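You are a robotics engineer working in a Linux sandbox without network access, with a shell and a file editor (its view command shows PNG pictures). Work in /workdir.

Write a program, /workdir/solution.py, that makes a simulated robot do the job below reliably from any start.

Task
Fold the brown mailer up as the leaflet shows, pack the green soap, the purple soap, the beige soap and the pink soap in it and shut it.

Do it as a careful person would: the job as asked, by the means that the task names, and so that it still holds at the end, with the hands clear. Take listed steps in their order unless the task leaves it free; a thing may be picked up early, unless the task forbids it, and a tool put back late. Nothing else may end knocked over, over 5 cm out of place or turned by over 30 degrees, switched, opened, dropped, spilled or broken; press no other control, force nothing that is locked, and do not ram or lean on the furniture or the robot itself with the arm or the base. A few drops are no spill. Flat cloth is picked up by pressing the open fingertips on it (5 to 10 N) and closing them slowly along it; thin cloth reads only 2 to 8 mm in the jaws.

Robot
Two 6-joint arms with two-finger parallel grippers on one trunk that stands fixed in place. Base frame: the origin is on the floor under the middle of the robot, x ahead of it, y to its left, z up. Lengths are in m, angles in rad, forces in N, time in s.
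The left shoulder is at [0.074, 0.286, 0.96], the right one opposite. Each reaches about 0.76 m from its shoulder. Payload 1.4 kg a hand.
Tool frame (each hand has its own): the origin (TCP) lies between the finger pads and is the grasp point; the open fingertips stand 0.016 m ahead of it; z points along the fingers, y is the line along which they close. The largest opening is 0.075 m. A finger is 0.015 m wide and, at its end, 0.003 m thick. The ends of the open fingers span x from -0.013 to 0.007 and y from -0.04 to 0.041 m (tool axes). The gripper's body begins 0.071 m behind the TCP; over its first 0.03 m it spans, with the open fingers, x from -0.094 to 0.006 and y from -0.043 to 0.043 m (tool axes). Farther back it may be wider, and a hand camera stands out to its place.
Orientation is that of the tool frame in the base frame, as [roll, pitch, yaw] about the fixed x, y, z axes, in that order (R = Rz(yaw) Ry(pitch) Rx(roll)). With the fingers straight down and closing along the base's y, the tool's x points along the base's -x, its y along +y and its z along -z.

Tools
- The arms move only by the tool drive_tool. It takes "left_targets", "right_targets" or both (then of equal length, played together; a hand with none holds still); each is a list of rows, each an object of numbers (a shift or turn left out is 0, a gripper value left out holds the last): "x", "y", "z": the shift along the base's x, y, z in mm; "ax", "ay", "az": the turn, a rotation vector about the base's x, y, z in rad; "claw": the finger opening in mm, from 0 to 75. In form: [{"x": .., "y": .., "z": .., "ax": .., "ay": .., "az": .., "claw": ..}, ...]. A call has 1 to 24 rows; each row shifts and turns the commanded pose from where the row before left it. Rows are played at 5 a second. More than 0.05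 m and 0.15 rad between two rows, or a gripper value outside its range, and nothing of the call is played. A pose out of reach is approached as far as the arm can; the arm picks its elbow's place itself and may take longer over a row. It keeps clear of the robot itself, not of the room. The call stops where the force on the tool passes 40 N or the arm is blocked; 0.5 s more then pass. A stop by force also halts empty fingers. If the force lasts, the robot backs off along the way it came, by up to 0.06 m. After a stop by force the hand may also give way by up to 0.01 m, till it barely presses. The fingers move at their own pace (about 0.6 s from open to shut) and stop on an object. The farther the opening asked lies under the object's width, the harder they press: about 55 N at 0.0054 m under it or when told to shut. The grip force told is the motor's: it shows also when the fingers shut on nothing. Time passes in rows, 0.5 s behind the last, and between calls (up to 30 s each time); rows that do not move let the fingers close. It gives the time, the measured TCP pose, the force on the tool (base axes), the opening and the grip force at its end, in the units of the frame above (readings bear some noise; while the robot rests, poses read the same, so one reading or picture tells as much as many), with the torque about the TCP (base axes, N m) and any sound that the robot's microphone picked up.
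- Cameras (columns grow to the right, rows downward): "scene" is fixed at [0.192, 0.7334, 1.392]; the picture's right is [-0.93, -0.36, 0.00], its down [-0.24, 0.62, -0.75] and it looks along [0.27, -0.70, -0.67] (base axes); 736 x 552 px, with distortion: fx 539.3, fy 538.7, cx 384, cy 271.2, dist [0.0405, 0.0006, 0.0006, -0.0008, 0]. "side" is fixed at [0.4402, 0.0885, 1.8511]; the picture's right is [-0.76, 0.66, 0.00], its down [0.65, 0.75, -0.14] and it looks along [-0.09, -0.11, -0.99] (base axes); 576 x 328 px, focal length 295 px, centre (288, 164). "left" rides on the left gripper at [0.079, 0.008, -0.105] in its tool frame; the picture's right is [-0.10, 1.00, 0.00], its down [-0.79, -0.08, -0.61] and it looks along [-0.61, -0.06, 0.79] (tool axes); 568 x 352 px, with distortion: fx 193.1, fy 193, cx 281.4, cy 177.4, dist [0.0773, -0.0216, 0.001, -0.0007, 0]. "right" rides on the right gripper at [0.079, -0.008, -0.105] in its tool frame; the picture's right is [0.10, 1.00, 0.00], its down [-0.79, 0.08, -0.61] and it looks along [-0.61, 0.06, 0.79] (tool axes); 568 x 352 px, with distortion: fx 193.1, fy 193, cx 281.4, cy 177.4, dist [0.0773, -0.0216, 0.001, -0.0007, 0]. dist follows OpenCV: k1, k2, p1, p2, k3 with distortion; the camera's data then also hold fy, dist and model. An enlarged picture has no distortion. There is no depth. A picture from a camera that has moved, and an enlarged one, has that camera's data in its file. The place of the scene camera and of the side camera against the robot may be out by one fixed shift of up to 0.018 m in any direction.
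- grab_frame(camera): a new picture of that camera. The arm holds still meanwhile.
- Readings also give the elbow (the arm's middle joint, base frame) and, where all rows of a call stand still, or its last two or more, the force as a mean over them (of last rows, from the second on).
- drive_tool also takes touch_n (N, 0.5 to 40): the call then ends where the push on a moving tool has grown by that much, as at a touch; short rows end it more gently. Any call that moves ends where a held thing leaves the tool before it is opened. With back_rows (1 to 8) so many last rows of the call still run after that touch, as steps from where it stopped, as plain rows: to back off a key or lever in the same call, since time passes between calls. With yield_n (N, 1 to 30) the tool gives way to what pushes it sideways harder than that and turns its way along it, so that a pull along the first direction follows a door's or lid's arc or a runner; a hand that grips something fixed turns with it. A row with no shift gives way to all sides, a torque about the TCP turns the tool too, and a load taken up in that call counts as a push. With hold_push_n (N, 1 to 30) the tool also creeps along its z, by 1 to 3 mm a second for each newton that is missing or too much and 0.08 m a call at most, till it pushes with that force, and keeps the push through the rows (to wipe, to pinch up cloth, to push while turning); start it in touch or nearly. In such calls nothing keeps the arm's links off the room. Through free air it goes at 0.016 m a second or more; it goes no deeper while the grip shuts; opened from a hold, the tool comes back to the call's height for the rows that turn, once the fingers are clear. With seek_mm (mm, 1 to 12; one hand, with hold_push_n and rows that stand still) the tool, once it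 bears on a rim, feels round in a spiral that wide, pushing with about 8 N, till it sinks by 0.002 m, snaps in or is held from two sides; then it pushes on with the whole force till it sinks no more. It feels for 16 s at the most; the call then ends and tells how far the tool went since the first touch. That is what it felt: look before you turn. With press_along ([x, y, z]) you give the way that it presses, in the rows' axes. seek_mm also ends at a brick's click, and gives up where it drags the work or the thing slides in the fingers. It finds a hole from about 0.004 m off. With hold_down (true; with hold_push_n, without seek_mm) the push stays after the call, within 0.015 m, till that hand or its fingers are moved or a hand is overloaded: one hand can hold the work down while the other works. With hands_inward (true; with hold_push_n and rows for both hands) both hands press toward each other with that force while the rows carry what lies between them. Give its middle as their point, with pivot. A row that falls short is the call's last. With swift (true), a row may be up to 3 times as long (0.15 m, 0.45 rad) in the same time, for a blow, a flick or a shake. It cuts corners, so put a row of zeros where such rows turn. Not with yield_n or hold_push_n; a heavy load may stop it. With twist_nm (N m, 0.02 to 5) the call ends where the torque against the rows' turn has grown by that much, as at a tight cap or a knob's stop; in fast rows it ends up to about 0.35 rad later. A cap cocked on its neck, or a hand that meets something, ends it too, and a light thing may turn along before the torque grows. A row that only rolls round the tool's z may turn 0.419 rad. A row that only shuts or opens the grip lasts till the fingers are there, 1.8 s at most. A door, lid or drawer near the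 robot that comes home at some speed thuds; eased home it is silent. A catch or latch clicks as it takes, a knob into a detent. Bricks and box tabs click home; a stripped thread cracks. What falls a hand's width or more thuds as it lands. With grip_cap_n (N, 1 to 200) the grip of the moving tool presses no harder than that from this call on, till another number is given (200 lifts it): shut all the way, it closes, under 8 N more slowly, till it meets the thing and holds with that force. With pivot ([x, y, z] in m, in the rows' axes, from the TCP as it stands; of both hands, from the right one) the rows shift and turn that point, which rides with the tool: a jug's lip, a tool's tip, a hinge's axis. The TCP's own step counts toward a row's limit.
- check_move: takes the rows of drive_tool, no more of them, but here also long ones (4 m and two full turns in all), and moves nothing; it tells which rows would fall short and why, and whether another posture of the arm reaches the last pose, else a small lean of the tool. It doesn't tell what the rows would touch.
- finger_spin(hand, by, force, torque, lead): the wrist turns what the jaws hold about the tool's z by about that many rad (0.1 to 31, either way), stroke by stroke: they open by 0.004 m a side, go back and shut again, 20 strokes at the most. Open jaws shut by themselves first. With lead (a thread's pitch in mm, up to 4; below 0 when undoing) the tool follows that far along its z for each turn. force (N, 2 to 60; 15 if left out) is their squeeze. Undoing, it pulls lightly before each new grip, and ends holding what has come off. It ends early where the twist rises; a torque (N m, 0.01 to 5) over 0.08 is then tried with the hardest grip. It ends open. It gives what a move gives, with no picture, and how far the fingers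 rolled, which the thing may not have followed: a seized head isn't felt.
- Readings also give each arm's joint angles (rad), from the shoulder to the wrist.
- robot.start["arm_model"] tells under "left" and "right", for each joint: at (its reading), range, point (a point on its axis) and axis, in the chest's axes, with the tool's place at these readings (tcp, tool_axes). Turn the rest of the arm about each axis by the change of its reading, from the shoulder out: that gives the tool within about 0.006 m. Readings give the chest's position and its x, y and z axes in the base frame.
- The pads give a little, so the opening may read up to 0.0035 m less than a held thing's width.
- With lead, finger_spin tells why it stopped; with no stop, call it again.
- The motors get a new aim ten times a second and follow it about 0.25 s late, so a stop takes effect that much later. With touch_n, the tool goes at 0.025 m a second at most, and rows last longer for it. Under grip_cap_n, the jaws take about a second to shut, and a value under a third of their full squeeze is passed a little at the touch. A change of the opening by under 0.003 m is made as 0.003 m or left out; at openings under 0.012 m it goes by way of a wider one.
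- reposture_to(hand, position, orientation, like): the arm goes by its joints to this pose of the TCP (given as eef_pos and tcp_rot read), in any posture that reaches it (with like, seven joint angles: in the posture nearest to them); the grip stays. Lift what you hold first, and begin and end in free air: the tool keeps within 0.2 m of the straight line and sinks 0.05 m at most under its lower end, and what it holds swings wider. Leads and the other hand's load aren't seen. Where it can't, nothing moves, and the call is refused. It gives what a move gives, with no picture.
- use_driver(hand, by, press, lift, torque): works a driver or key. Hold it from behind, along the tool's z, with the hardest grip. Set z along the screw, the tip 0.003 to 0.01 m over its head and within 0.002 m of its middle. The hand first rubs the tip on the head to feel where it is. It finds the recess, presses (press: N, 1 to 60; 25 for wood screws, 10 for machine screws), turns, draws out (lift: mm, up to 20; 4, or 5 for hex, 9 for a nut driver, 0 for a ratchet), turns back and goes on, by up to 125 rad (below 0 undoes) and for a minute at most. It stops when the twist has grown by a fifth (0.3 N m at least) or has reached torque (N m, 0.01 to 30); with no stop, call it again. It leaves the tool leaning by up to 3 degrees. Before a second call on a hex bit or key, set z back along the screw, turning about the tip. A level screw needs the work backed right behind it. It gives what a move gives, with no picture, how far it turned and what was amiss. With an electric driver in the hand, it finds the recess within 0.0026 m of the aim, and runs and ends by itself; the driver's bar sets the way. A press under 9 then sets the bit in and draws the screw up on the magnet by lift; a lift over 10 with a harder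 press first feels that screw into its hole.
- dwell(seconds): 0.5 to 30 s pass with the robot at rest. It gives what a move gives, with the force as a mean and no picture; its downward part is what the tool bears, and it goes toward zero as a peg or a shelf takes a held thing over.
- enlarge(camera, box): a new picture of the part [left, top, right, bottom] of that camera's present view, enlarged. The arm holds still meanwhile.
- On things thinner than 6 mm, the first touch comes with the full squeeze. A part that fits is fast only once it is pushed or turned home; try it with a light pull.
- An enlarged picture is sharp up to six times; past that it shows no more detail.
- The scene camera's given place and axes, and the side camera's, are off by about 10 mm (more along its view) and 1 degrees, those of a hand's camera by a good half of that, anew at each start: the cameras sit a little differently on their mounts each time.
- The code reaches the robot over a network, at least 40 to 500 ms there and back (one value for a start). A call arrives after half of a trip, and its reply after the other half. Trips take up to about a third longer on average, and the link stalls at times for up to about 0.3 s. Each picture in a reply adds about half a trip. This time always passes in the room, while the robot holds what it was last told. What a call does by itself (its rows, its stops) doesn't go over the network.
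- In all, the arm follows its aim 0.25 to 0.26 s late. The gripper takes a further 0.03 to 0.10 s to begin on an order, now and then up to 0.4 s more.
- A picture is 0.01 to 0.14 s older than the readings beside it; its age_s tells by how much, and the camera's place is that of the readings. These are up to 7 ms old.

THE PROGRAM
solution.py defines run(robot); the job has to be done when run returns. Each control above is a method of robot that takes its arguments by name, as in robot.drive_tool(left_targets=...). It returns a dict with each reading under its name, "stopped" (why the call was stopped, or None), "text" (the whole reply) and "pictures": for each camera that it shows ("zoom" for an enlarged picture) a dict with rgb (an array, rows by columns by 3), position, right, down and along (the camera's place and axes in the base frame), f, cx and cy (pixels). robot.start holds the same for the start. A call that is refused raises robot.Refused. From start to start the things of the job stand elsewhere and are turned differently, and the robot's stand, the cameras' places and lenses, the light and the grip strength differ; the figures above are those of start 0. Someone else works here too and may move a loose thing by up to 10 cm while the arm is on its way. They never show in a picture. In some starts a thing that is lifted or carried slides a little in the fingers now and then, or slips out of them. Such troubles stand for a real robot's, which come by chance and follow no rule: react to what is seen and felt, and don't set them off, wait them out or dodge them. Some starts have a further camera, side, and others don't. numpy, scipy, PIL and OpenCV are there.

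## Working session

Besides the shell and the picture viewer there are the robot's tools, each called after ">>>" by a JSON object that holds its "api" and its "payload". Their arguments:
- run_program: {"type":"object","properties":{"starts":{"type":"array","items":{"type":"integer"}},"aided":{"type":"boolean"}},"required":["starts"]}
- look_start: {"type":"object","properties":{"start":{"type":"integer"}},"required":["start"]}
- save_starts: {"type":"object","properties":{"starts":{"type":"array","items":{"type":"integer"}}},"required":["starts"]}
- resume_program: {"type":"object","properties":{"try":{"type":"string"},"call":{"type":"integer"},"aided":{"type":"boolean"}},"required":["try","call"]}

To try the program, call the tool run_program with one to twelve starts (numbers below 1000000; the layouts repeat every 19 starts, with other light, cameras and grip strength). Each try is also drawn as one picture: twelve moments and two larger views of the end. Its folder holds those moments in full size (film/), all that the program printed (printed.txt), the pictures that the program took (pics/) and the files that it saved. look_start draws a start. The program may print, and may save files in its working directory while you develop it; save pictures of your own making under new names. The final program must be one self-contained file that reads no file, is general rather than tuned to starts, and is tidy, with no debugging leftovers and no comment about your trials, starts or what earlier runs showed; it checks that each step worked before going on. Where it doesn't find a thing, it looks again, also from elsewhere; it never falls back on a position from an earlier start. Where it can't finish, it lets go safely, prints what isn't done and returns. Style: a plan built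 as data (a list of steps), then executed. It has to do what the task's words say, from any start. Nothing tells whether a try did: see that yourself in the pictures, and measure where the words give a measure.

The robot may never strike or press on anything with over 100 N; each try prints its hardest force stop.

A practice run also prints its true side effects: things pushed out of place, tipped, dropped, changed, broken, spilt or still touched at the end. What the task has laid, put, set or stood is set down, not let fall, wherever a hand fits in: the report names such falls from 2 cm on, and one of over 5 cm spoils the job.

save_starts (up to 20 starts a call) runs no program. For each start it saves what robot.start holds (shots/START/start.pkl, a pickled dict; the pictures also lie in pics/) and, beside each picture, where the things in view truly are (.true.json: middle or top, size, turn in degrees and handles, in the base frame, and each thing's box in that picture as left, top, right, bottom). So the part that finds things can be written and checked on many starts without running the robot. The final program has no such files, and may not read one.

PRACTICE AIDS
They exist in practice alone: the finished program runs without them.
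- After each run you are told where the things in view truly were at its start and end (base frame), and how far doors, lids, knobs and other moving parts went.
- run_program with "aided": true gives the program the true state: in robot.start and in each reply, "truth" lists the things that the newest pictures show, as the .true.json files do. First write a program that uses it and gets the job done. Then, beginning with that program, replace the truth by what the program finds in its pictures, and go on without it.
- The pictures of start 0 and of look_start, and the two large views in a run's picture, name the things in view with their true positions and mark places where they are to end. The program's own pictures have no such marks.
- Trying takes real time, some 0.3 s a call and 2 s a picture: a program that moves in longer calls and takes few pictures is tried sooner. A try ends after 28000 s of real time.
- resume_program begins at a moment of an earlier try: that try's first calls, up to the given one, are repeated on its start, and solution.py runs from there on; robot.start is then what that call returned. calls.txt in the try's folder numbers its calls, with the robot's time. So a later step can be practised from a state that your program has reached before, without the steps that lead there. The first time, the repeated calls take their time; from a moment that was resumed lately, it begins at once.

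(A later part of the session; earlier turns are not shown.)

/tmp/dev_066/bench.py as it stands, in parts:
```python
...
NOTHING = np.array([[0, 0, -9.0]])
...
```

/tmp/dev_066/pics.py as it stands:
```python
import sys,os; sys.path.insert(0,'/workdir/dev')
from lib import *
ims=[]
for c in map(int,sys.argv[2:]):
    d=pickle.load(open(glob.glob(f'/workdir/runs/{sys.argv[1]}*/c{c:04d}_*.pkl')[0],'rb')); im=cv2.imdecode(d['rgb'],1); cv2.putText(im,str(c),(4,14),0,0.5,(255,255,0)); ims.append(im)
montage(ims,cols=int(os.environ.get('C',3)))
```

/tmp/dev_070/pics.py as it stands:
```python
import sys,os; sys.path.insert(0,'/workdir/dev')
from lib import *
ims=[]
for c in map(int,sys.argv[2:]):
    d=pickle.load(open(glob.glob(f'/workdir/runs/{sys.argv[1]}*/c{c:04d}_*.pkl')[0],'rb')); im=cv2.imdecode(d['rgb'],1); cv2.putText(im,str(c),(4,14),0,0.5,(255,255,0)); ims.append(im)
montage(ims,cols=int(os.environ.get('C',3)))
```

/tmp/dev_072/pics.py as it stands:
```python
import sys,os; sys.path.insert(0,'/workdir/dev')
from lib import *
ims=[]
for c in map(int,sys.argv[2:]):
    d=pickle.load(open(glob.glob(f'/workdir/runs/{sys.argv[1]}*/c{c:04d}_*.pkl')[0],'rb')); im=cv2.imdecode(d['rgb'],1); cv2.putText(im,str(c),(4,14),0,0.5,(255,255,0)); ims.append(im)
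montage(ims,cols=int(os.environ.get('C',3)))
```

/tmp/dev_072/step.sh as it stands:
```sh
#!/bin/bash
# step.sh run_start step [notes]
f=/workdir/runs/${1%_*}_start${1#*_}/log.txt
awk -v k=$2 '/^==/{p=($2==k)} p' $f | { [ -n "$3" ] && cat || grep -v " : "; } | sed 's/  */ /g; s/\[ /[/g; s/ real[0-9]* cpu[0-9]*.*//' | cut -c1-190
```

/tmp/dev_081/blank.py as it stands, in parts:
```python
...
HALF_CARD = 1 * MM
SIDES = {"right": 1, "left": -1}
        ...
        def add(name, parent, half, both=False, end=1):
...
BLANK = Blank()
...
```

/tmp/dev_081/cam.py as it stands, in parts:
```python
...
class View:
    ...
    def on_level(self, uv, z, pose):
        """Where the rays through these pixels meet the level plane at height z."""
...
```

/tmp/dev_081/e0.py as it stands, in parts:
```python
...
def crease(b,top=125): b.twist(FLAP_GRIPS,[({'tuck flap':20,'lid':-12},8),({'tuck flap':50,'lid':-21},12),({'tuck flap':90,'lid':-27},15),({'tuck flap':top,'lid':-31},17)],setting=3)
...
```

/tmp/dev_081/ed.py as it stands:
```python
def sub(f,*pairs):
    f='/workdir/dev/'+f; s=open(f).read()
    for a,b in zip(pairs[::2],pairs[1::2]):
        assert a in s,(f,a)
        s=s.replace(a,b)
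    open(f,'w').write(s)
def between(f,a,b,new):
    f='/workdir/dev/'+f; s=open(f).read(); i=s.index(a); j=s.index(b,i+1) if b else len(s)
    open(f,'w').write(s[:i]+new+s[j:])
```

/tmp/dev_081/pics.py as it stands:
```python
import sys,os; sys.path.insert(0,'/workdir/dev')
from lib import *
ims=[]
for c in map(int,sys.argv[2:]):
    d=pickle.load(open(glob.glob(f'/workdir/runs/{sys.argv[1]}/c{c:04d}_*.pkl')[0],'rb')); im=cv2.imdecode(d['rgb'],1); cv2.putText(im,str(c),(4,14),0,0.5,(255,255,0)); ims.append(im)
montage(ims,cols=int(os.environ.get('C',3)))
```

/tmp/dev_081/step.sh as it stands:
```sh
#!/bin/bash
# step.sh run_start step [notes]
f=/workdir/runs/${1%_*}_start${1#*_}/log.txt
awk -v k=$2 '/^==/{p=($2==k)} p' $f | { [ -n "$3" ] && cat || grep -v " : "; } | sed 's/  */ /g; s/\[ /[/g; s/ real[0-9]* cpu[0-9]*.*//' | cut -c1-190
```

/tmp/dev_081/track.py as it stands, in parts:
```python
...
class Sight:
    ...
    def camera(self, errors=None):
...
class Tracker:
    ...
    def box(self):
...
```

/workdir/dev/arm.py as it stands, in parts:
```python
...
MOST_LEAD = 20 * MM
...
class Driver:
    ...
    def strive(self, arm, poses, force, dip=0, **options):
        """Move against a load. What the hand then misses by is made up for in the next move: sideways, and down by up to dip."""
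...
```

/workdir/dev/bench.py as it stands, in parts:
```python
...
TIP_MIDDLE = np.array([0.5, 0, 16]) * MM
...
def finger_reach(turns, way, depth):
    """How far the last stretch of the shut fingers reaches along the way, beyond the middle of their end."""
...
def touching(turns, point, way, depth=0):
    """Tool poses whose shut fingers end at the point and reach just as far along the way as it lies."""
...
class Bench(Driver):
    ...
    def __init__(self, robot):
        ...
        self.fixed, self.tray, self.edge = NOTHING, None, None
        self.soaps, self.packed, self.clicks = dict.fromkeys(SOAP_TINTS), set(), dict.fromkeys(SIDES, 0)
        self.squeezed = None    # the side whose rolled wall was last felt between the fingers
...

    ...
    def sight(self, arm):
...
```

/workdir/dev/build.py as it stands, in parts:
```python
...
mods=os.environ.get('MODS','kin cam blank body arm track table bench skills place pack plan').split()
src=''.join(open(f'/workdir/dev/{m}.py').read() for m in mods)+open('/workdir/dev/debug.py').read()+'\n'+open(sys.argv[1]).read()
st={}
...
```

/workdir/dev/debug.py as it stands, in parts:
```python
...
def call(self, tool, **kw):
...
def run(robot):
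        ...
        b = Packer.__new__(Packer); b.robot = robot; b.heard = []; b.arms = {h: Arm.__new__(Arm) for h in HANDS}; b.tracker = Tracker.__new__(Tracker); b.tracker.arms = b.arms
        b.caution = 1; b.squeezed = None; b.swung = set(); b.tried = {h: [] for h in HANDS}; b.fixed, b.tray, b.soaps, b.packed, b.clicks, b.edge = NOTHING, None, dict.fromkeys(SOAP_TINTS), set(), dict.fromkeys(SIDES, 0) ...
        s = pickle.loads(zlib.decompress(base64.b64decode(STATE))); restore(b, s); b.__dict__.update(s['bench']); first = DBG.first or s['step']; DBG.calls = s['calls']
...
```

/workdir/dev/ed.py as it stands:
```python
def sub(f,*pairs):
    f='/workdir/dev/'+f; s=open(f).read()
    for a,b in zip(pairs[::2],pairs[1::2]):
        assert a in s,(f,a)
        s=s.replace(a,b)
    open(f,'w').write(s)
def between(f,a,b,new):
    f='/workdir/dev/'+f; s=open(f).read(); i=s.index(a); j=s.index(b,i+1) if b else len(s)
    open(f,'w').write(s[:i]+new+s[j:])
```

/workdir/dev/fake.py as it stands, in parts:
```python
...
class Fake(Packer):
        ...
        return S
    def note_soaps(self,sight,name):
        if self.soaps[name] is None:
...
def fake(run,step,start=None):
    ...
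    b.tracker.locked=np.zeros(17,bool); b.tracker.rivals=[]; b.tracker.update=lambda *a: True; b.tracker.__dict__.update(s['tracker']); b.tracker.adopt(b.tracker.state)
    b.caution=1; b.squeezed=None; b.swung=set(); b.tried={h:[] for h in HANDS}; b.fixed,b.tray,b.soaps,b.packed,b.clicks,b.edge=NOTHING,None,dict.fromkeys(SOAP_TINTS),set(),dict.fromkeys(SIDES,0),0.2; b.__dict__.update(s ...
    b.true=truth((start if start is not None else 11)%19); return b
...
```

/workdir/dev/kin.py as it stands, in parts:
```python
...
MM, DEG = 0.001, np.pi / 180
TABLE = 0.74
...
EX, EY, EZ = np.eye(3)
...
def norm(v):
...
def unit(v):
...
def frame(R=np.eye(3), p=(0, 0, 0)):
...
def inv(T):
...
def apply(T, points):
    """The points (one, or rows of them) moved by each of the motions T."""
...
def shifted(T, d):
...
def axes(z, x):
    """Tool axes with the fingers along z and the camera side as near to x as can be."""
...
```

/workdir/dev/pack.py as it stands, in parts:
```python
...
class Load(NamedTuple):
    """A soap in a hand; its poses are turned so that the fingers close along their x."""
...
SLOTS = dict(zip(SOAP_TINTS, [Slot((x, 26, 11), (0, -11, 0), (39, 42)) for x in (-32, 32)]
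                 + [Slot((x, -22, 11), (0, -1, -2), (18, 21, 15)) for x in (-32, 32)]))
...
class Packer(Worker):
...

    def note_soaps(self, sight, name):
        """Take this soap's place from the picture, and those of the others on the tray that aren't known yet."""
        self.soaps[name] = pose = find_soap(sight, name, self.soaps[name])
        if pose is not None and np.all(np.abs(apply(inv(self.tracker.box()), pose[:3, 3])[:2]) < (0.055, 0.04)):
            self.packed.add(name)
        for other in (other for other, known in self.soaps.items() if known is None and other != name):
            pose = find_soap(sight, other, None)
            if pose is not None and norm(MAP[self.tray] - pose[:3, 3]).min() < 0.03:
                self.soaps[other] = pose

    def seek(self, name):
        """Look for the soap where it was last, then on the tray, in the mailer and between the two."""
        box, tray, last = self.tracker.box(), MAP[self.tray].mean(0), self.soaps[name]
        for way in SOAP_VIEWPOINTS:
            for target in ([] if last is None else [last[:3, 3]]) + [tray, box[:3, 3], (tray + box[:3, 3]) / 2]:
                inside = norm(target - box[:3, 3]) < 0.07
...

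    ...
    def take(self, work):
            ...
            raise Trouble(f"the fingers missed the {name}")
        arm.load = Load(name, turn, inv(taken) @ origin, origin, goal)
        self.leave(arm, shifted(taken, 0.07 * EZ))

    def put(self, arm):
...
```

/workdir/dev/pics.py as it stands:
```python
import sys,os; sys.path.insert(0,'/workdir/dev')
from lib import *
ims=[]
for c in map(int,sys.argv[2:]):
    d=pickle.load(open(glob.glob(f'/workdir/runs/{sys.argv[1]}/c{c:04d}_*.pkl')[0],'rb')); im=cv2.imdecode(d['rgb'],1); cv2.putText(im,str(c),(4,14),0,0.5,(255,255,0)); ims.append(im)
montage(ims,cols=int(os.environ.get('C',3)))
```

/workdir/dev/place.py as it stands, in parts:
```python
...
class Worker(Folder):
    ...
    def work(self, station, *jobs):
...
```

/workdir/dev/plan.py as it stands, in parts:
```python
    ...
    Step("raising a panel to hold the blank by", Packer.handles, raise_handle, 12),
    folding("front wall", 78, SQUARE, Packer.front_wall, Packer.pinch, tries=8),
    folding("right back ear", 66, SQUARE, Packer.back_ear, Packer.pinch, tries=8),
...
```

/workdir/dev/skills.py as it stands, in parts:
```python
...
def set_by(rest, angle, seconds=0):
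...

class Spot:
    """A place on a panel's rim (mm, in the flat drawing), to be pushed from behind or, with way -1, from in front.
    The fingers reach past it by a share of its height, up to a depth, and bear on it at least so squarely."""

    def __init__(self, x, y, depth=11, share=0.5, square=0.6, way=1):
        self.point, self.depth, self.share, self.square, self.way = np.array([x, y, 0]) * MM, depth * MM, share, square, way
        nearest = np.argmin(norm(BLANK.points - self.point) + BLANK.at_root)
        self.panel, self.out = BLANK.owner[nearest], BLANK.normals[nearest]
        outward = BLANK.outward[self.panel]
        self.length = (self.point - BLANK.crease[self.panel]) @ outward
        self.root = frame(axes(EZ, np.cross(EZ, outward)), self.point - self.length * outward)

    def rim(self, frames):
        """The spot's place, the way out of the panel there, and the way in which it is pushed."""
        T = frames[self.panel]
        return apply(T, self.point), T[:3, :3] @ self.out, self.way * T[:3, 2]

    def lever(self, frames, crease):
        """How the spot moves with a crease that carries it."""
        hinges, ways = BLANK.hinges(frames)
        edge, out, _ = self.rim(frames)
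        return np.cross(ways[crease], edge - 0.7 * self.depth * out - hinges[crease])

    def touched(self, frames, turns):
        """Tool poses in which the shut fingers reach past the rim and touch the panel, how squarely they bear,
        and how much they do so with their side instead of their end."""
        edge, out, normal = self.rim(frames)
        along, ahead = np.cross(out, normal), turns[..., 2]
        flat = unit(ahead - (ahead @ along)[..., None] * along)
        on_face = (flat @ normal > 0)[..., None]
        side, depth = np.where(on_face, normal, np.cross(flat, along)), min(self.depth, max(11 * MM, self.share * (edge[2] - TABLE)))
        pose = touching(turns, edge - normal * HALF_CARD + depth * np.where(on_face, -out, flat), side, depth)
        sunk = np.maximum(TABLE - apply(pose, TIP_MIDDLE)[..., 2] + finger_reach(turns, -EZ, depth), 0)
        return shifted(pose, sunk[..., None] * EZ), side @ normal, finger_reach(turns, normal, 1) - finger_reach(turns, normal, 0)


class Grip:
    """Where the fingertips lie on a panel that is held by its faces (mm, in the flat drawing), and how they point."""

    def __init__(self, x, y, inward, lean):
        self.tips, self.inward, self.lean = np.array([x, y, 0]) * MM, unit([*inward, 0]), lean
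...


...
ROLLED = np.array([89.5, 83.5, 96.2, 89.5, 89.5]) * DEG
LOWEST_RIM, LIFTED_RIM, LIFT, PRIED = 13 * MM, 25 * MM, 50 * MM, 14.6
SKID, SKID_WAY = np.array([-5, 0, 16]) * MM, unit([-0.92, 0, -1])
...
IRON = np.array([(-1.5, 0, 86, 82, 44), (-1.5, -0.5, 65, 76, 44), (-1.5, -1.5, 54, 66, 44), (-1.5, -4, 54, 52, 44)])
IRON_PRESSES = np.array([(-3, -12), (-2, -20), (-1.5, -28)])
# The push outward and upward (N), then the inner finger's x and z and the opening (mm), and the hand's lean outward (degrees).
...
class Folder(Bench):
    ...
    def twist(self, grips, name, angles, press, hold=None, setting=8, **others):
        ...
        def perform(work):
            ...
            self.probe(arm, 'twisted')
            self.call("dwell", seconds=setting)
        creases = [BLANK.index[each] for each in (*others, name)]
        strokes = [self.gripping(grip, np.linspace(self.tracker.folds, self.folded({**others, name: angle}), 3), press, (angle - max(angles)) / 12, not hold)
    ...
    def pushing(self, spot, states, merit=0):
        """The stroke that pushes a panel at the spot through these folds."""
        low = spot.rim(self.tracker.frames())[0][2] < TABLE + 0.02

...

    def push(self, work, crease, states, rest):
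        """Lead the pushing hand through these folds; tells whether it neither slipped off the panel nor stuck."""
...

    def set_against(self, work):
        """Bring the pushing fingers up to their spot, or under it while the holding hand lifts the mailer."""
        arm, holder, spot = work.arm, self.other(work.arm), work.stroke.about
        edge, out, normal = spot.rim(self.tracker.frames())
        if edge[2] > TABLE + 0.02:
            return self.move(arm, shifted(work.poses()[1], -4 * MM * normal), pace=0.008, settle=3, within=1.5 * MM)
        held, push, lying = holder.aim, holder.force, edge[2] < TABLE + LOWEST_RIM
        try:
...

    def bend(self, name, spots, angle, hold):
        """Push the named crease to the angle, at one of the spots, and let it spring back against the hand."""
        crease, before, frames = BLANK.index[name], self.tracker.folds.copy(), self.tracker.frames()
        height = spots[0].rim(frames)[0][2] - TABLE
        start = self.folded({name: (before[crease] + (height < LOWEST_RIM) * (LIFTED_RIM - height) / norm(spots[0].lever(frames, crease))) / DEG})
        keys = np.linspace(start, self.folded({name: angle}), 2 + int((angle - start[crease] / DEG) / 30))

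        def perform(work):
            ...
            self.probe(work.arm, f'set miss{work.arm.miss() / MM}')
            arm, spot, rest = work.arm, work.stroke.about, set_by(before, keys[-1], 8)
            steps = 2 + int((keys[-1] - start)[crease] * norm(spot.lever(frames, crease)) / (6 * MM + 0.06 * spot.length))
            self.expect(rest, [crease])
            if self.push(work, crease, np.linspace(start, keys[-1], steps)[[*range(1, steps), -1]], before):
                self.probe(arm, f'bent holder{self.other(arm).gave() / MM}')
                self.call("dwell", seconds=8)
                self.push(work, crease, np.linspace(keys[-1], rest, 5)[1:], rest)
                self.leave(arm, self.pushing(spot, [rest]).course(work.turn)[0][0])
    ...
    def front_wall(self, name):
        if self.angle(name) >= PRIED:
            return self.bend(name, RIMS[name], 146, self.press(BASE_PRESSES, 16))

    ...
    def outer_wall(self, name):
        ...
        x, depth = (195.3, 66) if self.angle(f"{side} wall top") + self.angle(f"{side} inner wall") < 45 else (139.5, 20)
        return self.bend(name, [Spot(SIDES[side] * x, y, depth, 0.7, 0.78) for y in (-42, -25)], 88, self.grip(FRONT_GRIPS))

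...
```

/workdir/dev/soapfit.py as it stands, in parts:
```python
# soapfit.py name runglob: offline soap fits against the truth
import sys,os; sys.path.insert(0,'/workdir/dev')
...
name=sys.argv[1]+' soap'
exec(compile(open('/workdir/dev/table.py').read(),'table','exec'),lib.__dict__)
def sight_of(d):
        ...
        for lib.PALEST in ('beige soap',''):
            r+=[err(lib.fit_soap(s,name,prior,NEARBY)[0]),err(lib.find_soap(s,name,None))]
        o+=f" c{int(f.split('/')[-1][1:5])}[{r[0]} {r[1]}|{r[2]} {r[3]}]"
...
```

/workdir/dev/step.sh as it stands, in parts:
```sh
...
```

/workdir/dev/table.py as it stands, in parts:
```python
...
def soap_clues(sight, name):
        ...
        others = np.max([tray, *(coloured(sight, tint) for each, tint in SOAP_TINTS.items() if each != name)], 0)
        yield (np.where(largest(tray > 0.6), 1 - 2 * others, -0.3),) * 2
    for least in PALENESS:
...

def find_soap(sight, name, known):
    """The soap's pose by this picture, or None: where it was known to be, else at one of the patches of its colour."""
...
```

View /tmp/m.png

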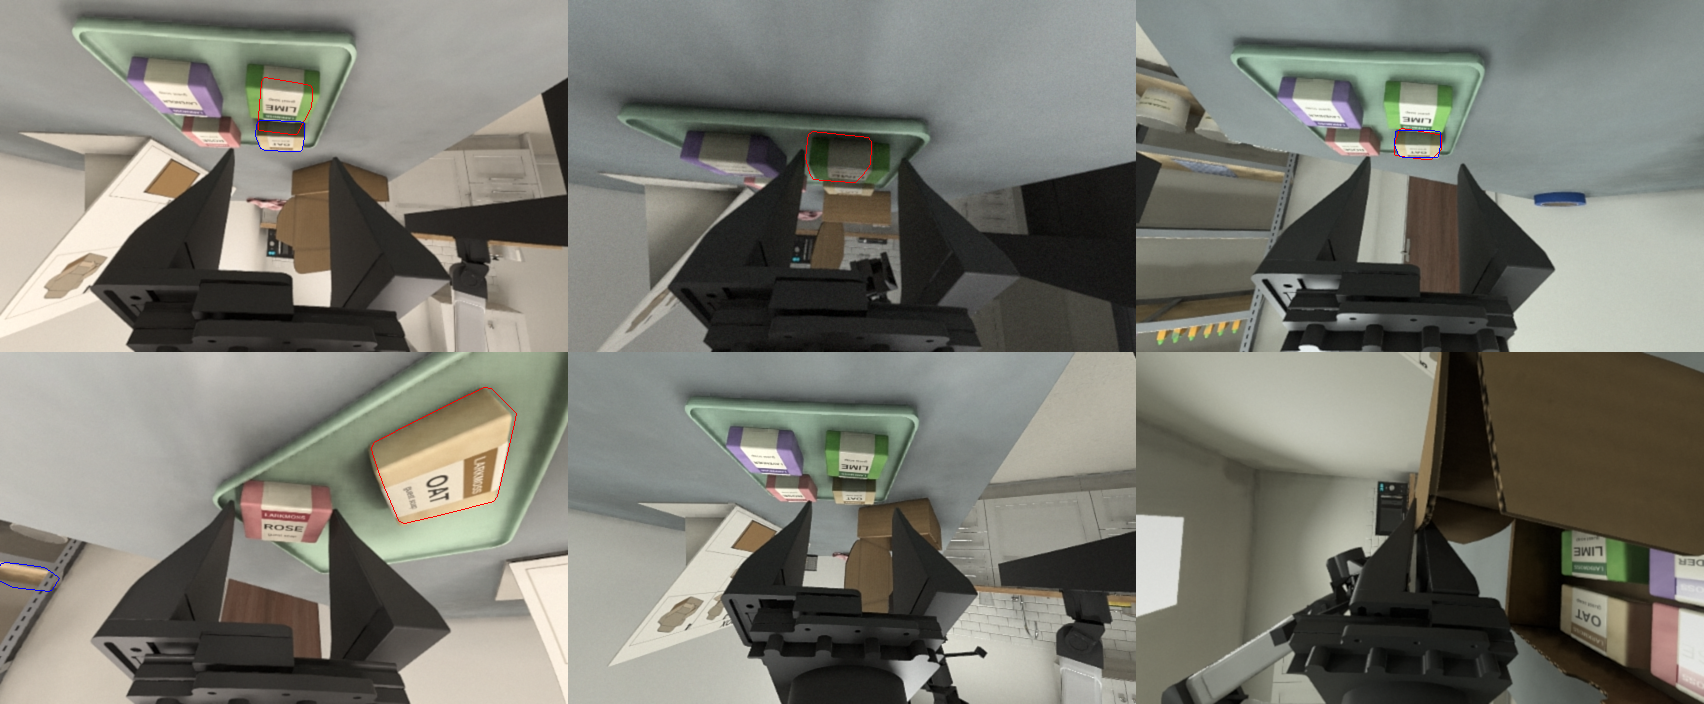

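```bash
cd /workdir && python3 - <<'E'
import sys; sys.path.insert(0,'dev')
from ed import *
sub('table.py','np.where(largest(tray > 0.6), 1 - 2 * others, -0.3)','np.where(largest(tray > 0.6), 0.7 - 2 * others, -0.2)')
between('table.py','def find_soap(',None,'''def find_soap(sight, name, known, taken):
    """The soap's pose by this picture, or None: where it was known to be, else at a patch of its colour where no other soap is."""
    if known is not None and (pose := fit_soap(sight, name, known, NEARBY)[0]) is not None:
        return pose
    patches = coloured(sight, SOAP_TINTS[name], 0.3) * (1 - sight.hidden) > 0.7
    _, _, stats, middles = cv2.connectedComponentsWithStats(np.uint8(patches))
    places = sight.view.on_level(middles, ON_TRAY, sight.camera())
    areas = stats[:, cv2.CC_STAT_AREA] * (norm(places - sight.camera()[:3, 3]) / sight.view.focal[0]) ** 2
    seeds = np.nonzero((areas > 1e-4) & (areas < 6e-3) & (norm(places - sight.camera()[:3, 3]) < 0.5))[0]
    found = [fit_soap(sight, name, frame(p=places[i]), ANYWHERE) for i in seeds[np.argsort(np.abs(np.log(areas[seeds] / 1e-3)))][:6]]
    found = [(pose, fit) for pose, fit in found if pose is not None and norm(taken - pose[:3, 3]).min() > 0.03]
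    return max(found, key=lambda each: each[1], default=(None, 0))[0]
''')
between('pack.py','    def note_soaps(','    def seek(','''    def note_soaps(self, sight, name):
        """Take this soap's place from the picture, and those of the others on the tray that aren't known yet."""
        taken = np.vstack([NOTHING, *(apply(self.tracker.box(), np.array(SLOTS[each].place) * MM) for each in self.packed)])
        self.soaps[name] = pose = find_soap(sight, name, self.soaps[name], taken)
        if pose is not None and np.all(np.abs(apply(inv(self.tracker.box()), pose[:3, 3])[:2]) < (0.055, 0.04)):
            if name in self.lifted:
                self.packed.add(name)
            else:
                self.soaps[name] = None
        for other in (other for other, known in self.soaps.items() if known is None and other != name):
            pose = find_soap(sight, other, None, taken)
            if pose is not None and norm(MAP[self.tray] - pose[:3, 3]).min() < 0.03:
                self.soaps[other] = pose

''')
sub('pack.py','''        arm.load = Load(name, turn, inv(taken) @ origin, origin, goal)
''','''        arm.load = Load(name, turn, inv(taken) @ origin, origin, goal)
        self.lifted.add(name)
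''')
sub('bench.py','self.soaps, self.packed, self.clicks = dict.fromkeys(SOAP_TINTS), set(), dict.fromkeys(SIDES, 0)',
 'self.soaps, self.lifted, self.packed = dict.fromkeys(SOAP_TINTS), set(), set()\n        self.clicks = dict.fromkeys(SIDES, 0)')
sub('debug.py','b.caution = 1;','b.caution = 1; b.lifted = set(SOAP_TINTS);')
sub('fake.py','b.caution=1;','b.caution=1; b.lifted=set();')
sub('soapfit.py','find_soap(s,name,None)','find_soap(s,name,None,NOTHING)')
# front wall and iron
between('skills.py','    def push(self','    def set_against(','''    def push(self, work, crease, states, rest, again=0):
        """Lead the pushing hand through these folds, and to the last one again while it falls short;
        tells whether it neither slipped off the panel nor stuck."""
        spot = work.stroke.about
        for k, folds in enumerate([*states, *[states[-1]] * again], 1):
            frames = self.tracker.frames(folds)
            lever, normal = spot.lever(frames, crease), spot.rim(frames)[2]
            pose = spot.touched(frames, self.tracker.box()[:3, :3] @ work.turn)[0]
            miss = self.strive(work.arm, pose, normal * moments(rest, folds)[crease] / max(lever @ normal, 0.02), MOST_LEAD)
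            if miss @ normal > 15 * MM or norm(miss) > 40 * MM:
                return False
            if k >= len(states) and miss @ normal > -MM:
                break
        return True

''')
sub('skills.py','def bend(self, name, spots, angle, hold):','def bend(self, name, spots, angle, hold, setting=8):',
 'work.stroke.about, set_by(before, keys[-1], 8)','work.stroke.about, set_by(before, keys[-1], setting)',
 'np.linspace(start, keys[-1], steps)[[*range(1, steps), -1]], before):','np.linspace(start, keys[-1], steps)[1:], before, again=2):',
 '''                self.call("dwell", seconds=8)
                self.push(''','''                self.call("dwell", seconds=setting)
                self.push(''',
 'self.bend(name, RIMS[name], 146, self.press(BASE_PRESSES, 16))','self.bend(name, RIMS[name], 144, self.press(BASE_PRESSES, 16), 20)',
 'IRON_PRESSES = np.array([(-3, -12), (-2, -20), (-1.5, -28)])','IRON_PRESSES = np.array([(-3, -12), (-4, -17), (-5, -21)])')
sub('plan.py','folding("front wall", 78,','folding("front wall", 81,')
E
grep -n "^NOTHING" dev/*.py; python3 dev/soapfit.py beige '082_start2*' '081_start16'
```

```text
dev/kin.py:20:NOTHING = np.array([[0, 0, -9.0]])
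082_start21  c805[4/1 3/-0|4/-0 5/-1] c826[10/-3 9/-17|6/0 7/-0] c832[- -|- -] c855[6/-2 7/-2|5/-0 6/0] c883[6/-1 6/-1|5/-0 4/-0]
082_start24  c753[4/-1 3/-1|2/0 3/-0] c756[4/9 -|4/3 -] c762[- -|- -] c782[3/2 3/-3|5/-0 4/-2] c824[1/-1 3/0|1/0 2/-0] c992[1/1 -|1/1 -]
082_start27  c814[5/1 4/0|5/1 5/0] c835[7/3 8/2|7/3 8/2] c840[- -|- -] c857[5/3 6/1|9/1 9/0] c863[5/2 3/2|3/0 4/0] c867[2/1 17/-2|10/0 8/1] c893[4/1 6/1|- -] c899[5/0 4/-0|- -] c932[5/0 4/0|4/0 457/-65]
081_start16  c713[8/-0 8/-0|6/0 7/1] c715[4/3 9/-16|7/1 6/1] c721[- -|- -] c739[7/2 8/-0|7/-0 7/-0] c745[11/2 12/0|- -] c777[7/-2 8/1|7/0 7/1] c1093[9/-3 -|9/-3 -]
```

```bash
cd /workdir && ls runs/082_start29 | grep -v "^c0\|^g0\|^state"; for s in 19 20 21 22 24 27 28 29 31; do cat runs/082_start$s/printed.txt | tail -1; done
```

```text
c1001_left.pkl
c1002_right.pkl
c1005_left.pkl
c1016_left.pkl
c1019_right.pkl
c1021_right.pkl
c1023_right.pkl
c1025_right.pkl
c1028_right.pkl
c1030_right.pkl
c1032_right.pkl
c1034_right.pkl
c1036_right.pkl
c1038_right.pkl
c1040_right.pkl
c1043_right.pkl
c1046_right.pkl
c1048_right.pkl
c1052_right.pkl
c1054_right.pkl
c1056_right.pkl
calls.txt
film
film.png
g1002.pkl
g1019.pkl
g1021.pkl
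g1023.pkl
g1052.pkl
g1054.pkl
g1056.pkl
log.txt
pics
printed.txt
solution.py
OK t2031 real4282  0 1pbb 2 3cpb 4pb 5ht 6b 7b 8b 9b 10ci 11rs 12i 13r 14ct 15t 16t 17t 18cb 19b 20t 21cs 22t
FAIL t1024 real2240  0 1ppb 2 3cpb 4pb 5h 6b 7b 8b 9cbb 10!!!!!
OK t1969 real4126  0 1ppb 2 3pb 4pb 5cht 6b 7b 8b 9bbb 10ci 11r 12i 13r 14ct 15t 16t 17t 18b 19cb 20ct 21cs 22t
FAIL t1128 real2265  0 1ppb 2 3pb 4pcb 5ctt 6cb 7cb 8bbbbb
OK t2199 real4517  0 1ppbb 2 3pb 4pb 5ch 6b 7b 8b 9cb 10i 11rs 12i 13r 14t 15t 16ct 17t 18b 19cb 20t 21cs 22t
OK t2442 real5210  0 1ppb 2 3cpb 4ppb 5ch 6b 7b 8bbb 9b 10i! 11r 12i 13r 14ct 15t 16t! 17tt 18cb 19b 20t 21cs 22t
FAIL t1058 real2229  0 1pbb 2 3cpb 4pb 5ch 6b 7b 8bbbbb!
FAIL t1674 real3889  0 1ppb 2 3cpb 4pb 5h 6b 7b 8b 9bbb 10ci 11r!r!r!r!r!r!r!
OK t2049 real4153  0 1ppbbb 2 3pb 4pb 5tt 6b 7b 8b 9b 10ci 11r 12i 13r 14tct 15tt 16t 17t 18cb 19b 20t 21cs 22t
```

```bash
cd /workdir && for s in 29 21 27; do for k in 8 9; do echo "--- $s $k"; dev/step.sh 082_$s $k | grep -v "look" | sed 's/ w0.0 g[0-9]*//; s/ z\[.*//' | cut -c1-140; done; done
```

```text
--- 29 8
== 8 s11 c395 t673
 c395 bend at[419 129 -101] r s3.4
 c415 . set miss[1.7 0.6 -0.3] tip[178.2 -40.7 9.8] F[-2 0 1] row=0(13) rwtT=0(8) riw=-0(7) M(417,135,0,-100,0)
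 c425 . bent holder[-3.6 5. -0. ] tip[90.8 -48.7 40.2] F[-4 0 -4] row=51(88) rwtT=0(4) riw=-0(1)
 c438 survey 0.82 d0.0 row=51(48)
 c442 survey 0.87 d7.3
--- 29 9
== 9 s12 c442 t746
 c442 bend at[416 136 -100] l s3.8
 c462 . set miss[0.2 -6.8 3.1] tip[-160.8 -40.3 20.8] F[2 1 0] M(418,132,0,-100,0)
 c472 . bent holder[-4.3 -0.3 0. ] tip[-93.4 -45.4 40.3] F[0 2 -1] low=51(1)
 c486 survey 0.82 d0.6 M(420,136,0,-100,0)
 c489 survey 0.83 d1.8 bw=36 low=1(0)
== 9 s13 c489 t820
 c489 bend at[417 135 -100] l s3.7
 c511 . set miss[-0.2 0.6 -1.6] tip[-172.1 -41.7 12.9] F[1 4 -1] low=0(11) lwtT=0(5) liw=-0(5) M(420,133,0,-100,0)
 c521 . bent holder[-2.2 -2.3 -0. ] tip[-90.3 -47. 38.4] F[1 2 -1] low=51(36) lwtT=-0(-0) liw=-0(1) M(425,125,0,-104,0)
 c535 survey 0.82 d0.0 low=51(32)
 c538 survey 0.80 d0.0
 c541 survey 0.92 d12.8 rfe=91 low=34(32)
== 9 s14 c541 t901
 c541 bend at[422 126 -103] l s3.5
 c558 . set miss[-0.2 1.5 -0.6] tip[-167.4 -42.4 13.7] F[0 3 0]
 c567 . bent holder[-0.5 -0.2 -0. ] tip[-94.9 -43.4 40.2] F[2 1 -2] lfe=80(89) low=51(88)
 c581 survey 0.81 d0.4 lfe=80(79) low=51(48) M(429,131,0,-103,0)
 c584 survey 0.80 d0.0
 c587 survey 0.81 d5.1 fw=71
--- 21 8
== 8 s12 c403 t683
 c403 bend at[363 58 -116] r s1.2
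 c419 . set miss[1.9 -1.5 -1.2] tip[178.9 -24.3 8.2] F[-1 0 2] row=0(8) rwtT=-0(9) riw=0(8) M(362,68,0,-115,0)
 c429 . bent holder[-3. 8.5 -0. ] tip[87.3 -33. 39.2] F[-3 0 -3] rbe=88(90) row=51(89) rwtT=-0(6) riw=0(5)
 c442 survey 0.88 d11.6 bw=39 rbe=88(87)
--- 21 9
== 9 s13 c442 t742
 c442 bend at[360 67 -115] l s3.7
 c463 . set miss[1. -2. 1.] tip[-166.3 -40. 18.3] F[2 0 0] M(358,65,0,-115,0)
 c473 . bent holder[-5.4 0.5 -0. ] tip[-96.5 -40.9 41.2] F[0 1 0] low=51(1)
 c486 survey 0.87 d4.7 low=1(1)
== 9 s14 c486 t816
 c486 bend at[356 65 -115] l s3.7
 c507 . set miss[-0.1 -0.8 0.3] tip[-171.6 -41.2 14.2] F[3 0 -3]
 c518 . bent holder[-1.1 -0.3 -0. ] tip[-98.3 -38.4 41.4] F[1 2 -1] low=51(1)
 c532 survey 0.86 d1.1 low=1(1)
== 9 s15 c532 t892
 c532 bend at[355 66 -115] l s3.3
 c555 . set miss[1.1 1.9 -3.2] tip[-176.5 -41.4 9.6] F[1 1 -1] bw=38(36) low=1(12) lwtT=0(7) liw=0(6) M(358,64,0,-115,0)
 c566 . bent holder[1.4 -3.5 -0. ] tip[-90.9 -35.3 42.7] F[2 1 -1] lbe=83(89) lfe=83(89) low=51(89) lwtT=0(-0) liw=0(0)
 c580 survey 0.87 d2.0 lbe=83(84) lfe=83(83) low=49(48) M(358,67,0,-115,0)
--- 27 8
== 8 s12 c427 t906
 c427 bend at[381 47 -88] r s3.4
 c448 . set miss[-0.8 -1. -3. ] tip[169.1 -25.8 15.2] F[-4 1 -4] fw=85(86) M(380,50,0,-88,0)
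 c458 . bent holder[-3.5 7. -0. ] tip[85.6 -28.6 40.5] F[0 0 -1] rfe=85(89) row=51(1)
 c472 survey 0.92 d7.6 bw=41 rfe=85(85) row=1
== 8 s13 c472 t998
 c472 bend at[377 52 -88] r s3.3
 c493 . set miss[1.9 -1. 1.9] tip[181.9 -39.7 12.3] F[-4 2 -2] row=1(13) rwtT=0(7) riw=0(7) M(373,52,0,-88,0)
 c512 survey 0.88 d44.9 row=17(9) rwtT=1(16) M(384,88,0,-83,0)
== 8 s14 c512 t1077
 c512 bend at[379 89 -83] r s3.2
 c530 . set miss[1.7 1.2 0.9] tip[184.3 -39.6 5.6] F[2 -1 2]
 c541 . bent holder[0.3 0.4 0. ] tip[93.3 -41.3 39.5] F[-2 -1 2] rbe=88(93) rfe=85(90) row=51(90)
 c555 survey 0.87 d4.5 rbe=88(87) rfe=85(85) row=50(51) M(389,86,0,-83,0)
--- 27 9
== 9 s15 c555 t1166
 c555 bend at[384 88 -83] l s3.1
 c576 . set miss[-0.7 1.3 -0.8] tip[-181.6 -24.9 9.5] F[-2 -1 4] low=0(12) lwtT=1(8) liw=0(7) M(386,82,0,-84,0)
 c587 . bent holder[-0.4 -4.2 -0. ] tip[-92.4 -24.6 41.1] F[-4 -1 4] lfe=81(89) low=51(86) lwtT=1(11)
 c601 survey 0.88 d4.0 row=58(51) rwtT=6(16) low=47(45)
```

```bash
cd /workdir && for n in "left outer wall" "left wall top" "left inner wall"; do echo $n; python3 dev/hist.py 082 29,21 "$n" 0 470; done;  for n in "right outer wall" "right wall top" "right inner wall"; do echo $n; python3 dev/hist.py 082 27 "$n" 0 470; done; python3 dev/pics.py 082_start29 441 442 462; ls runs/082_start29/c04[4-6]*
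```

```text
left outer wall
S29: c5:0(-0)
S21: c5:0(-0)
left wall top
S29: c5:0(0)
S21: c5:0(0)
left inner wall
S29: c5:0(0)
S21: c5:0(0)
right outer wall
S27: c28:0(-0) c458:51(1)
right wall top
S27: c28:0(0)
right inner wall
S27: c127:0(-0)
runs/082_start29/c0441_left.pkl
runs/082_start29/c0442_right.pkl
runs/082_start29/c0444_right.pkl
runs/082_start29/c0452_left.pkl
runs/082_start29/c0462_left.pkl
```

```bash
cd /workdir && for s in 19 20 21 22 24 27 28 29 31; do for k in 8 9; do dev/step.sh 082_$s $k | grep -E "bend at|set miss|look|bent" | sed 's/ w0.0 g[0-9]*//; s/ | hold.*//; s/bend at//; s/\. set miss//; s/ M(.*//; s/ F\[[^]]*\]//; s/\. bent.*\(.ow=[0-9()]*\).*/\1/' | tr -d '\n' | sed "s/ c[0-9]* \[\([0-9]* [0-9]* -[0-9]*\)\]/\n$s [\1]/g; s/ c[0-9]* / /g" | cut -c1-200; done; done
```

```text
19 [362 81 -92] r s3.0 z[-5 2 -8] x[-6 -7 2] look l 0.92 d1.4 look r 0.76 d2.8 [-0.4 -0.6 -3.9] tip[180.8 -24.4 6.7] row=0(9) rwtT=0(8) riw=0(7) row=51(89)

19 [356 86 -92] l s2.8 z[5 2 -8] x[6 -7 2] look r 0.93 d1.0 rfe=85(84) look l 0.79 d3.4 [2.8 0.3 -0.2] tip[-180. -22.2 10.2] low=0(8) lwtT=0(6) liw=0(6) low=51(90)

20 [365 113 -102] r s2.4 z[-6 0 -8] x[-6 -7 4] look l 0.83 d0.6 look r 0.90 d3.6 [2. 1.1 0.5] tip[175.7 -38.8 11.9] row=0(13) rwtT=0(10) riw=0(9) row=51(90)
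 look r 0.73 d1.4 rfe=84(84)
20 [403 67 -90] l s3.6 z[8 3 -5] x[4 -9 0] look r 0.79 d1.9 row=52(49) riw=18(2) look l 0.72 d3.8 [-0.5 -0.8 -1.2] tip[-166.5 -25.3 15.9] low=51(1)
20 [399 65 -90] l s3.4 z[5 2 -8] x[6 -7 2] look r 0.79 d2.2 look l 0.88 d2.5 [-0.5 -0. -1.4] tip[-179.4 -42.6 8.9] low=0(12) lwtT=0(7) liw=0(6) low=51(90)

21 [363 58 -116] r s1.2 z[-6 0 -8] x[-6 -7 4] look l 0.91 d0.3 look r 0.92 d2.6 [1.9 -1.5 -1.2] tip[178.9 -24.3 8.2] row=0(8) rwtT=-0(9) riw=0(8) row=51(89)

21 [360 67 -115] l s3.7 z[8 3 -5] x[4 -9 0] look r 0.84 d0.3 row=53(48) look l 0.78 d3.9 [1. -2. 1.] tip[-166.3 -40. 18.3] low=51(1)
21 [356 65 -115] l s3.7 z[6 6 -5] x[7 -7 0] look r 0.82 d1.5 look l 0.73 d1.5 [-0.1 -0.8 0.3] tip[-171.6 -41.2 14.2] low=51(1)
21 [355 66 -115] l s3.3 z[7 3 -7] x[4 -9 0] look r 0.83 d0.7 look l 0.78 d2.4 [1.1 1.9 -3.2] tip[-176.5 -41.4 9.6] bw=38(36) low=1(12) lwtT=0(7) liw=0(6) low=51(89)

22 [448 202 -133] r s1.8 z[-6 -6 -5] x[-7 7 0] look l 0.85 d2.0 look r 0.76 d3.0 fw=88(88) [6.1 7. 10.3] tip[164.3 -27.2 24.2]
22 [448 207 -134] r s1.0 z[-6 -6 -5] x[-7 7 0] look l 0.86 d1.0 look r 0.73 d3.4 [0.8 -3.7 -6.6] tip[177.9 -22.9 6.1] row=2(3) rwtT=1(10) riw=0(9)
22 [456 224 -133] r s3.0 z[-5 -5 -7] x[-7 7 0] look l 0.91 d1.6 look r 0.42 d0.1 fw=91(91) rwtT=39(37) riw=32(1) [-2. -2.2 -3.5] tip[130. -43.2 4.7] rwtT=39(26)
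22 [459 228 -133] r s2.7 z[-8 -3 -5] x[-4 9 0] look l 0.89 d0.3 row=2(-5) rwtT=15(47) look r 0.73 d0.9 row=2(1) rwtT=16(44) [4.1 2.5 -1.9] tip[114.9 -26.3 11.1] rwtT=16(27)
22 [460 233 -131] r s2.1 z[-8 -3 -5] x[-4 9 0] look l 0.89 d1.9 look r 0.79 d1.6 rwtT=17(43) riw=29(2) [1.9 2.3 -1.1] tip[116.5 -27.3 12.3] rwtT=17(29)

24 [430 175 -91] r s3.3 z[-5 5 -7] x[-5 -8 -3] look l 0.93 d1.4 look r 0.87 d3.4 [-2.1 -4. -5.5] tip[179.9 -44. 6.2] bw=44(42) row=0(12) rwtT=0(6) riw=0(6) row=51(85)
 look l 0.90 d1.6
24 [394 90 -81] l s3.1 z[5 2 -8] x[6 -7 2] look r 0.94 d1.9 look l 0.86 d1.1 [0.6 2.1 -1.3] tip[-180.7 -23.3 9.4] low=0(10) lwtT=0(7) liw=0(7) low=51(86)

27 [381 47 -88] r s3.4 z[-8 3 -5] x[-4 -9 0] look l 0.83 d0.7 look r 0.88 d2.1 [-0.8 -1. -3. ] tip[169.1 -25.8 15.2] fw=85(86) row=51(1)
27 [377 52 -88] r s3.3 z[-5 2 -8] x[-6 -7 2] look l 0.79 d0.7 look r 0.82 d1.2 [1.9 -1. 1.9] tip[181.9 -39.7 12.3] row=1(13) rwtT=0(7) riw=0(7)
27 [379 89 -83] r s3.2 z[-5 2 -8] x[-4 -9 0] look l 0.80 d1.0 look r 0.77 d2.2 [1.7 1.2 0.9] tip[184.3 -39.6 5.6] row=51(90)

27 [384 88 -83] l s3.1 z[5 2 -8] x[6 -7 2] look r 0.88 d1.7 look l 0.79 d2.3 [-0.7 1.3 -0.8] tip[-181.6 -24.9 9.5] low=0(12) lwtT=1(8) liw=0(7) low=51(86)

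28 [401 143 -96] r s3.4 z[-5 2 -8] x[-6 -7 2] look l 0.93 d0.8 look r 0.75 d1.8 [-3.3 -0.6 -3.7] tip[180.3 -44.8 6.7] row=0(12) rwtT=0(6) riw=0(6) row=51(17)
28 [433 154 -91] r s3.3 z[-7 3 -7] x[-1 -10 -3] look l 0.89 d2.1 look r 0.56 d0.3 [0.4 0.6 0.1] tip[175.8 -40.9 7.7] row=51(8)
28 [431 154 -90] r s3.0 z[-5 2 -8] x[-4 -9 0] look l 0.80 d0.6 look r 0.69 d0.3 row=20(5) [1.3 1.1 -0.7] tip[181. -40.2 5.1] row=51(8)
28 [427 160 -89] r s2.9 z[-5 5 -7] x[-5 -8 -3] look l 0.70 d0.3 fw=88(88) row=20(5) look r 0.65 d0.3 [0.4 0.5 -0.8] tip[179.5 -24.3 5.8] row=51(7)
28 [427 159 -89] r s2.7 z[-6 6 -5] x[-5 -8 -3] look l 0.90 d0.4 row=20(5) look r 0.32 d0.4

29 [419 129 -101] r s3.4 z[-5 2 -8] x[-6 -7 2] look l 0.87 d1.1 rfe=88(93) look r 0.59 d0.5 [1.7 0.6 -0.3] tip[178.2 -40.7 9.8] row=0(13) rwtT=0(8) riw=-0(7) row=51(88)

29 [416 136 -100] l s3.8 z[8 3 -5] x[4 -9 0] look r 0.73 d1.9 look l 0.79 d1.1 [0.2 -6.8 3.1] tip[-160.8 -40.3 20.8] low=51(1)
29 [417 135 -100] l s3.7 z[6 6 -5] x[7 -7 0] look r 0.67 d0.3 look l 0.78 d1.3 [-0.2 0.6 -1.6] tip[-172.1 -41.7 12.9] low=0(11) lwtT=0(5) liw=-0(5) low=51(36)
29 [422 126 -103] l s3.5 z[3 8 -5] x[9 -4 0] look r 0.74 d2.2 look l 0.78 d0.7 [-0.2 1.5 -0.6] tip[-167.4 -42.4 13.7] low=51(88)

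31 [390 58 -120] r s1.7 z[-5 -2 -8] x[-3 -9 4] look l 0.82 d0.8 look r 0.85 d2.6 [-1.7 0.8 -2. ] tip[180.2 -27.5 7.5] row=1(10) rwtT=-0(8) riw=0(7) row=51(90)

31 [388 68 -119] l s3.7 z[6 6 -5] x[7 -7 0] look r 0.59 d0.2 look l 0.79 d1.1 [-0.9 -0.7 1.3] tip[-170.7 -42.7 16.6] low=0(14) lwtT=0(7) liw=0(6) low=51(87)
```

View /tmp/m.png

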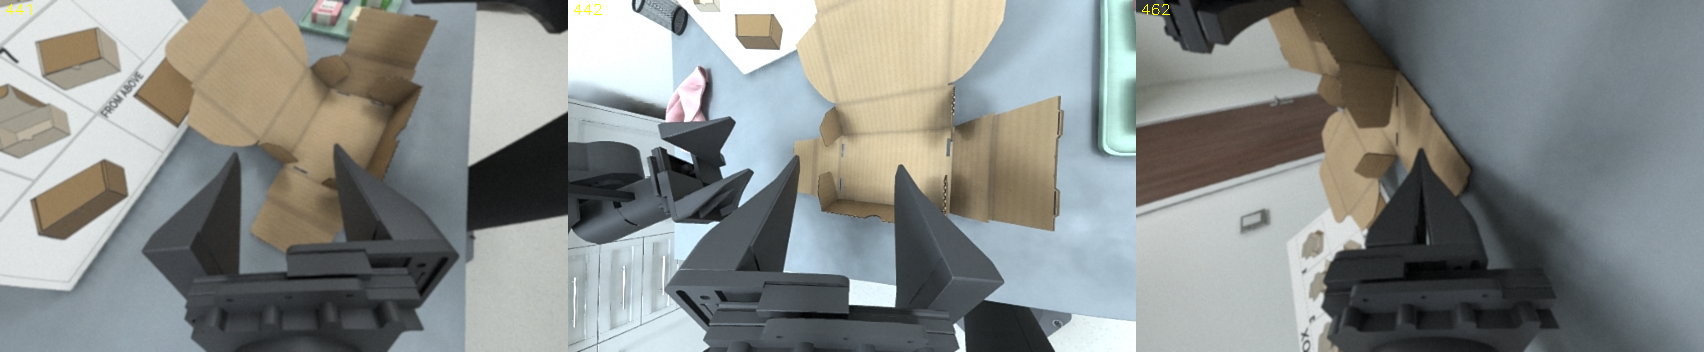

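```bash
cd /workdir && python3 - <<'E'
import sys; sys.path.insert(0,'dev')
from ed import *
between('skills.py','class Spot:','class Grip:','''class Spot:
    """A place on a panel's rim (mm, in the flat drawing), to be pushed from behind or, with way -1, from in front.
    The fingers reach past it by a share of its height, up to a depth, and bear on it at least so squarely.
    Under its lowest height, the mailer has to be lifted to get them under it."""

    def __init__(self, x, y, depth=11, share=0.5, square=0.6, way=1, lowest=13):
        self.point, self.depth, self.lowest = np.array([x, y, 0]) * MM, depth * MM, lowest * MM
        self.share, self.square, self.way = share, square, way
        nearest = np.argmin(norm(BLANK.points - self.point) + BLANK.at_root)
        self.panel, self.out = BLANK.owner[nearest], BLANK.normals[nearest]
        outward = BLANK.outward[self.panel]
        self.length = (self.point - BLANK.crease[self.panel]) @ outward
        self.root = frame(axes(EZ, np.cross(EZ, outward)), self.point - self.length * outward)

    def rim(self, frames):
        """The spot's place, the way out of the panel there, and the way in which it is pushed."""
        T = frames[self.panel]
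        return apply(T, self.point), T[:3, :3] @ self.out, self.way * T[:3, 2]

    def height(self, frames):
        return self.rim(frames)[0][2] - TABLE

    def low(self, frames):
        """Whether the fingers have to come in along the table."""
        return self.height(frames) < max(self.lowest, 0.02)

    def reach(self, frames):
        return min(self.depth, max(11 * MM, self.share * self.height(frames)))

    def lever(self, frames, crease):
        """How the place where the fingers bear moves with a crease that carries it."""
        hinges, ways = BLANK.hinges(frames)
        edge, out, _ = self.rim(frames)
        return np.cross(ways[crease], edge - 0.7 * self.reach(frames) * out - hinges[crease])

    def touched(self, frames, turns):
        """Tool poses in which the shut fingers reach past the rim and touch the panel, how squarely they bear,
        and how much they do so with their side instead of their end."""
        edge, out, normal = self.rim(frames)
        along, ahead = np.cross(out, normal), turns[..., 2]
        flat = unit(ahead - (ahead @ along)[..., None] * along)
        on_face = (flat @ normal > 0)[..., None]
        side, depth = np.where(on_face, normal, np.cross(flat, along)), self.reach(frames)
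        pose = touching(turns, edge - normal * HALF_CARD + depth * np.where(on_face, -out, flat), side, depth)
        sunk = np.maximum(TABLE - apply(pose, TIP_MIDDLE)[..., 2] + finger_reach(turns, -EZ, depth), 0)
        return shifted(pose, sunk[..., None] * EZ), side @ normal, finger_reach(turns, normal, 1) - finger_reach(turns, normal, 0)


''')
sub('skills.py','low = spot.rim(self.tracker.frames())[0][2] < TABLE + 0.02','low = spot.low(self.tracker.frames())',
'LOWEST_RIM, LIFTED_RIM, LIFT, PRIED = 13 * MM, 25 * MM, 50 * MM, 14.6','LIFTED_RIM, LIFT, PRIED = 25 * MM, 50 * MM, 14.6',
'''        edge, out, normal = spot.rim(self.tracker.frames())
        if edge[2] > TABLE + 0.02:
''','''        frames = self.tracker.frames()
        _, out, normal = spot.rim(frames)
        if not spot.low(frames):
''','holder.aim, holder.force, edge[2] < TABLE + LOWEST_RIM','holder.aim, holder.force, spot.height(frames) < spot.lowest',
'''        height = spots[0].rim(frames)[0][2] - TABLE
        start = self.folded({name: (before[crease] + (height < LOWEST_RIM) * (LIFTED_RIM - height) / norm(spots[0].lever(frames, crease))) / DEG})
''','''        height, lever = spots[0].height(frames), norm(spots[0].lever(frames, crease))
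        start = self.folded({name: (before[crease] + (height < spots[0].lowest) * (LIFTED_RIM - height) / lever) / DEG})
''','(keys[-1] - start)[crease] * norm(spot.lever(frames, crease)) / (6 * MM + 0.06 * spot.length)','(keys[-1] - start)[crease] * lever / (6 * MM + 0.1 * spot.length)',
'[Spot(SIDES[side] * x, y, depth, 0.7, 0.78) for y in (-42, -25)]','[Spot(SIDES[side] * x, y, depth, 0.7, 0.7, lowest=50) for y in (-42, -25)]')
E
grep -E "^==" runs/082_start19/log.txt | awk '{print $2,$5,$6,$7}' | tr '\n' ';'; echo; grep -n "LOWEST_RIM" dev/*.py; cat dev/dry.py dev/dryall.sh
```

```text
0 t0 real0 cpu1;1 t35 real43 cpu3;1 t73 real112 cpu4;1 t127 real210 cpu6;3 t194 real332 cpu10;3 t274 real471 cpu14;4 t342 real600 cpu16;4 t385 real664 cpu18;5 t457 real794 cpu20;5 t568 real1147 cpu24;6 t622 real1248 cpu26;7 t697 real1421 cpu28;8 t770 real1623 cpu30;9 t852 real1832 cpu33;10 t934 real2039 cpu36;11 t1065 real2319 cpu43;11 t1164 real2548 cpu51;12 t1193 real2583 cpu52;13 t1275 real2803 cpu56;14 t1349 real2994 cpu60;14 t1353 real2999 cpu61;15 t1439 real3126 cpu65;16 t1480 real3183 cpu66;17 t1521 real3242 cpu68;18 t1563 real3305 cpu70;19 t1684 real3562 cpu74;20 t1755 real3742 cpu76;21 t1825 real3884 cpu78;22 t1933 real4067 cpu83;23 end  ;
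exec(open('/workdir/dev/fake.py').read())
for s in map(int,sys.argv[1:]):
    print(f'L{s}: ',end=''); dry(layout(s))
#!/bin/bash
cd /workdir; export OMP_NUM_THREADS=1 OPENBLAS_NUM_THREADS=1; rm -f /tmp/dry_*.txt
echo "$@" | tr ' ' '\n' | xargs -P2 -I{} sh -c 'timeout 900 python3 dev/dry.py {} > /tmp/dry_{}.txt 2>&1'
for s in "$@"; do cat /tmp/dry_$s.txt; done
```

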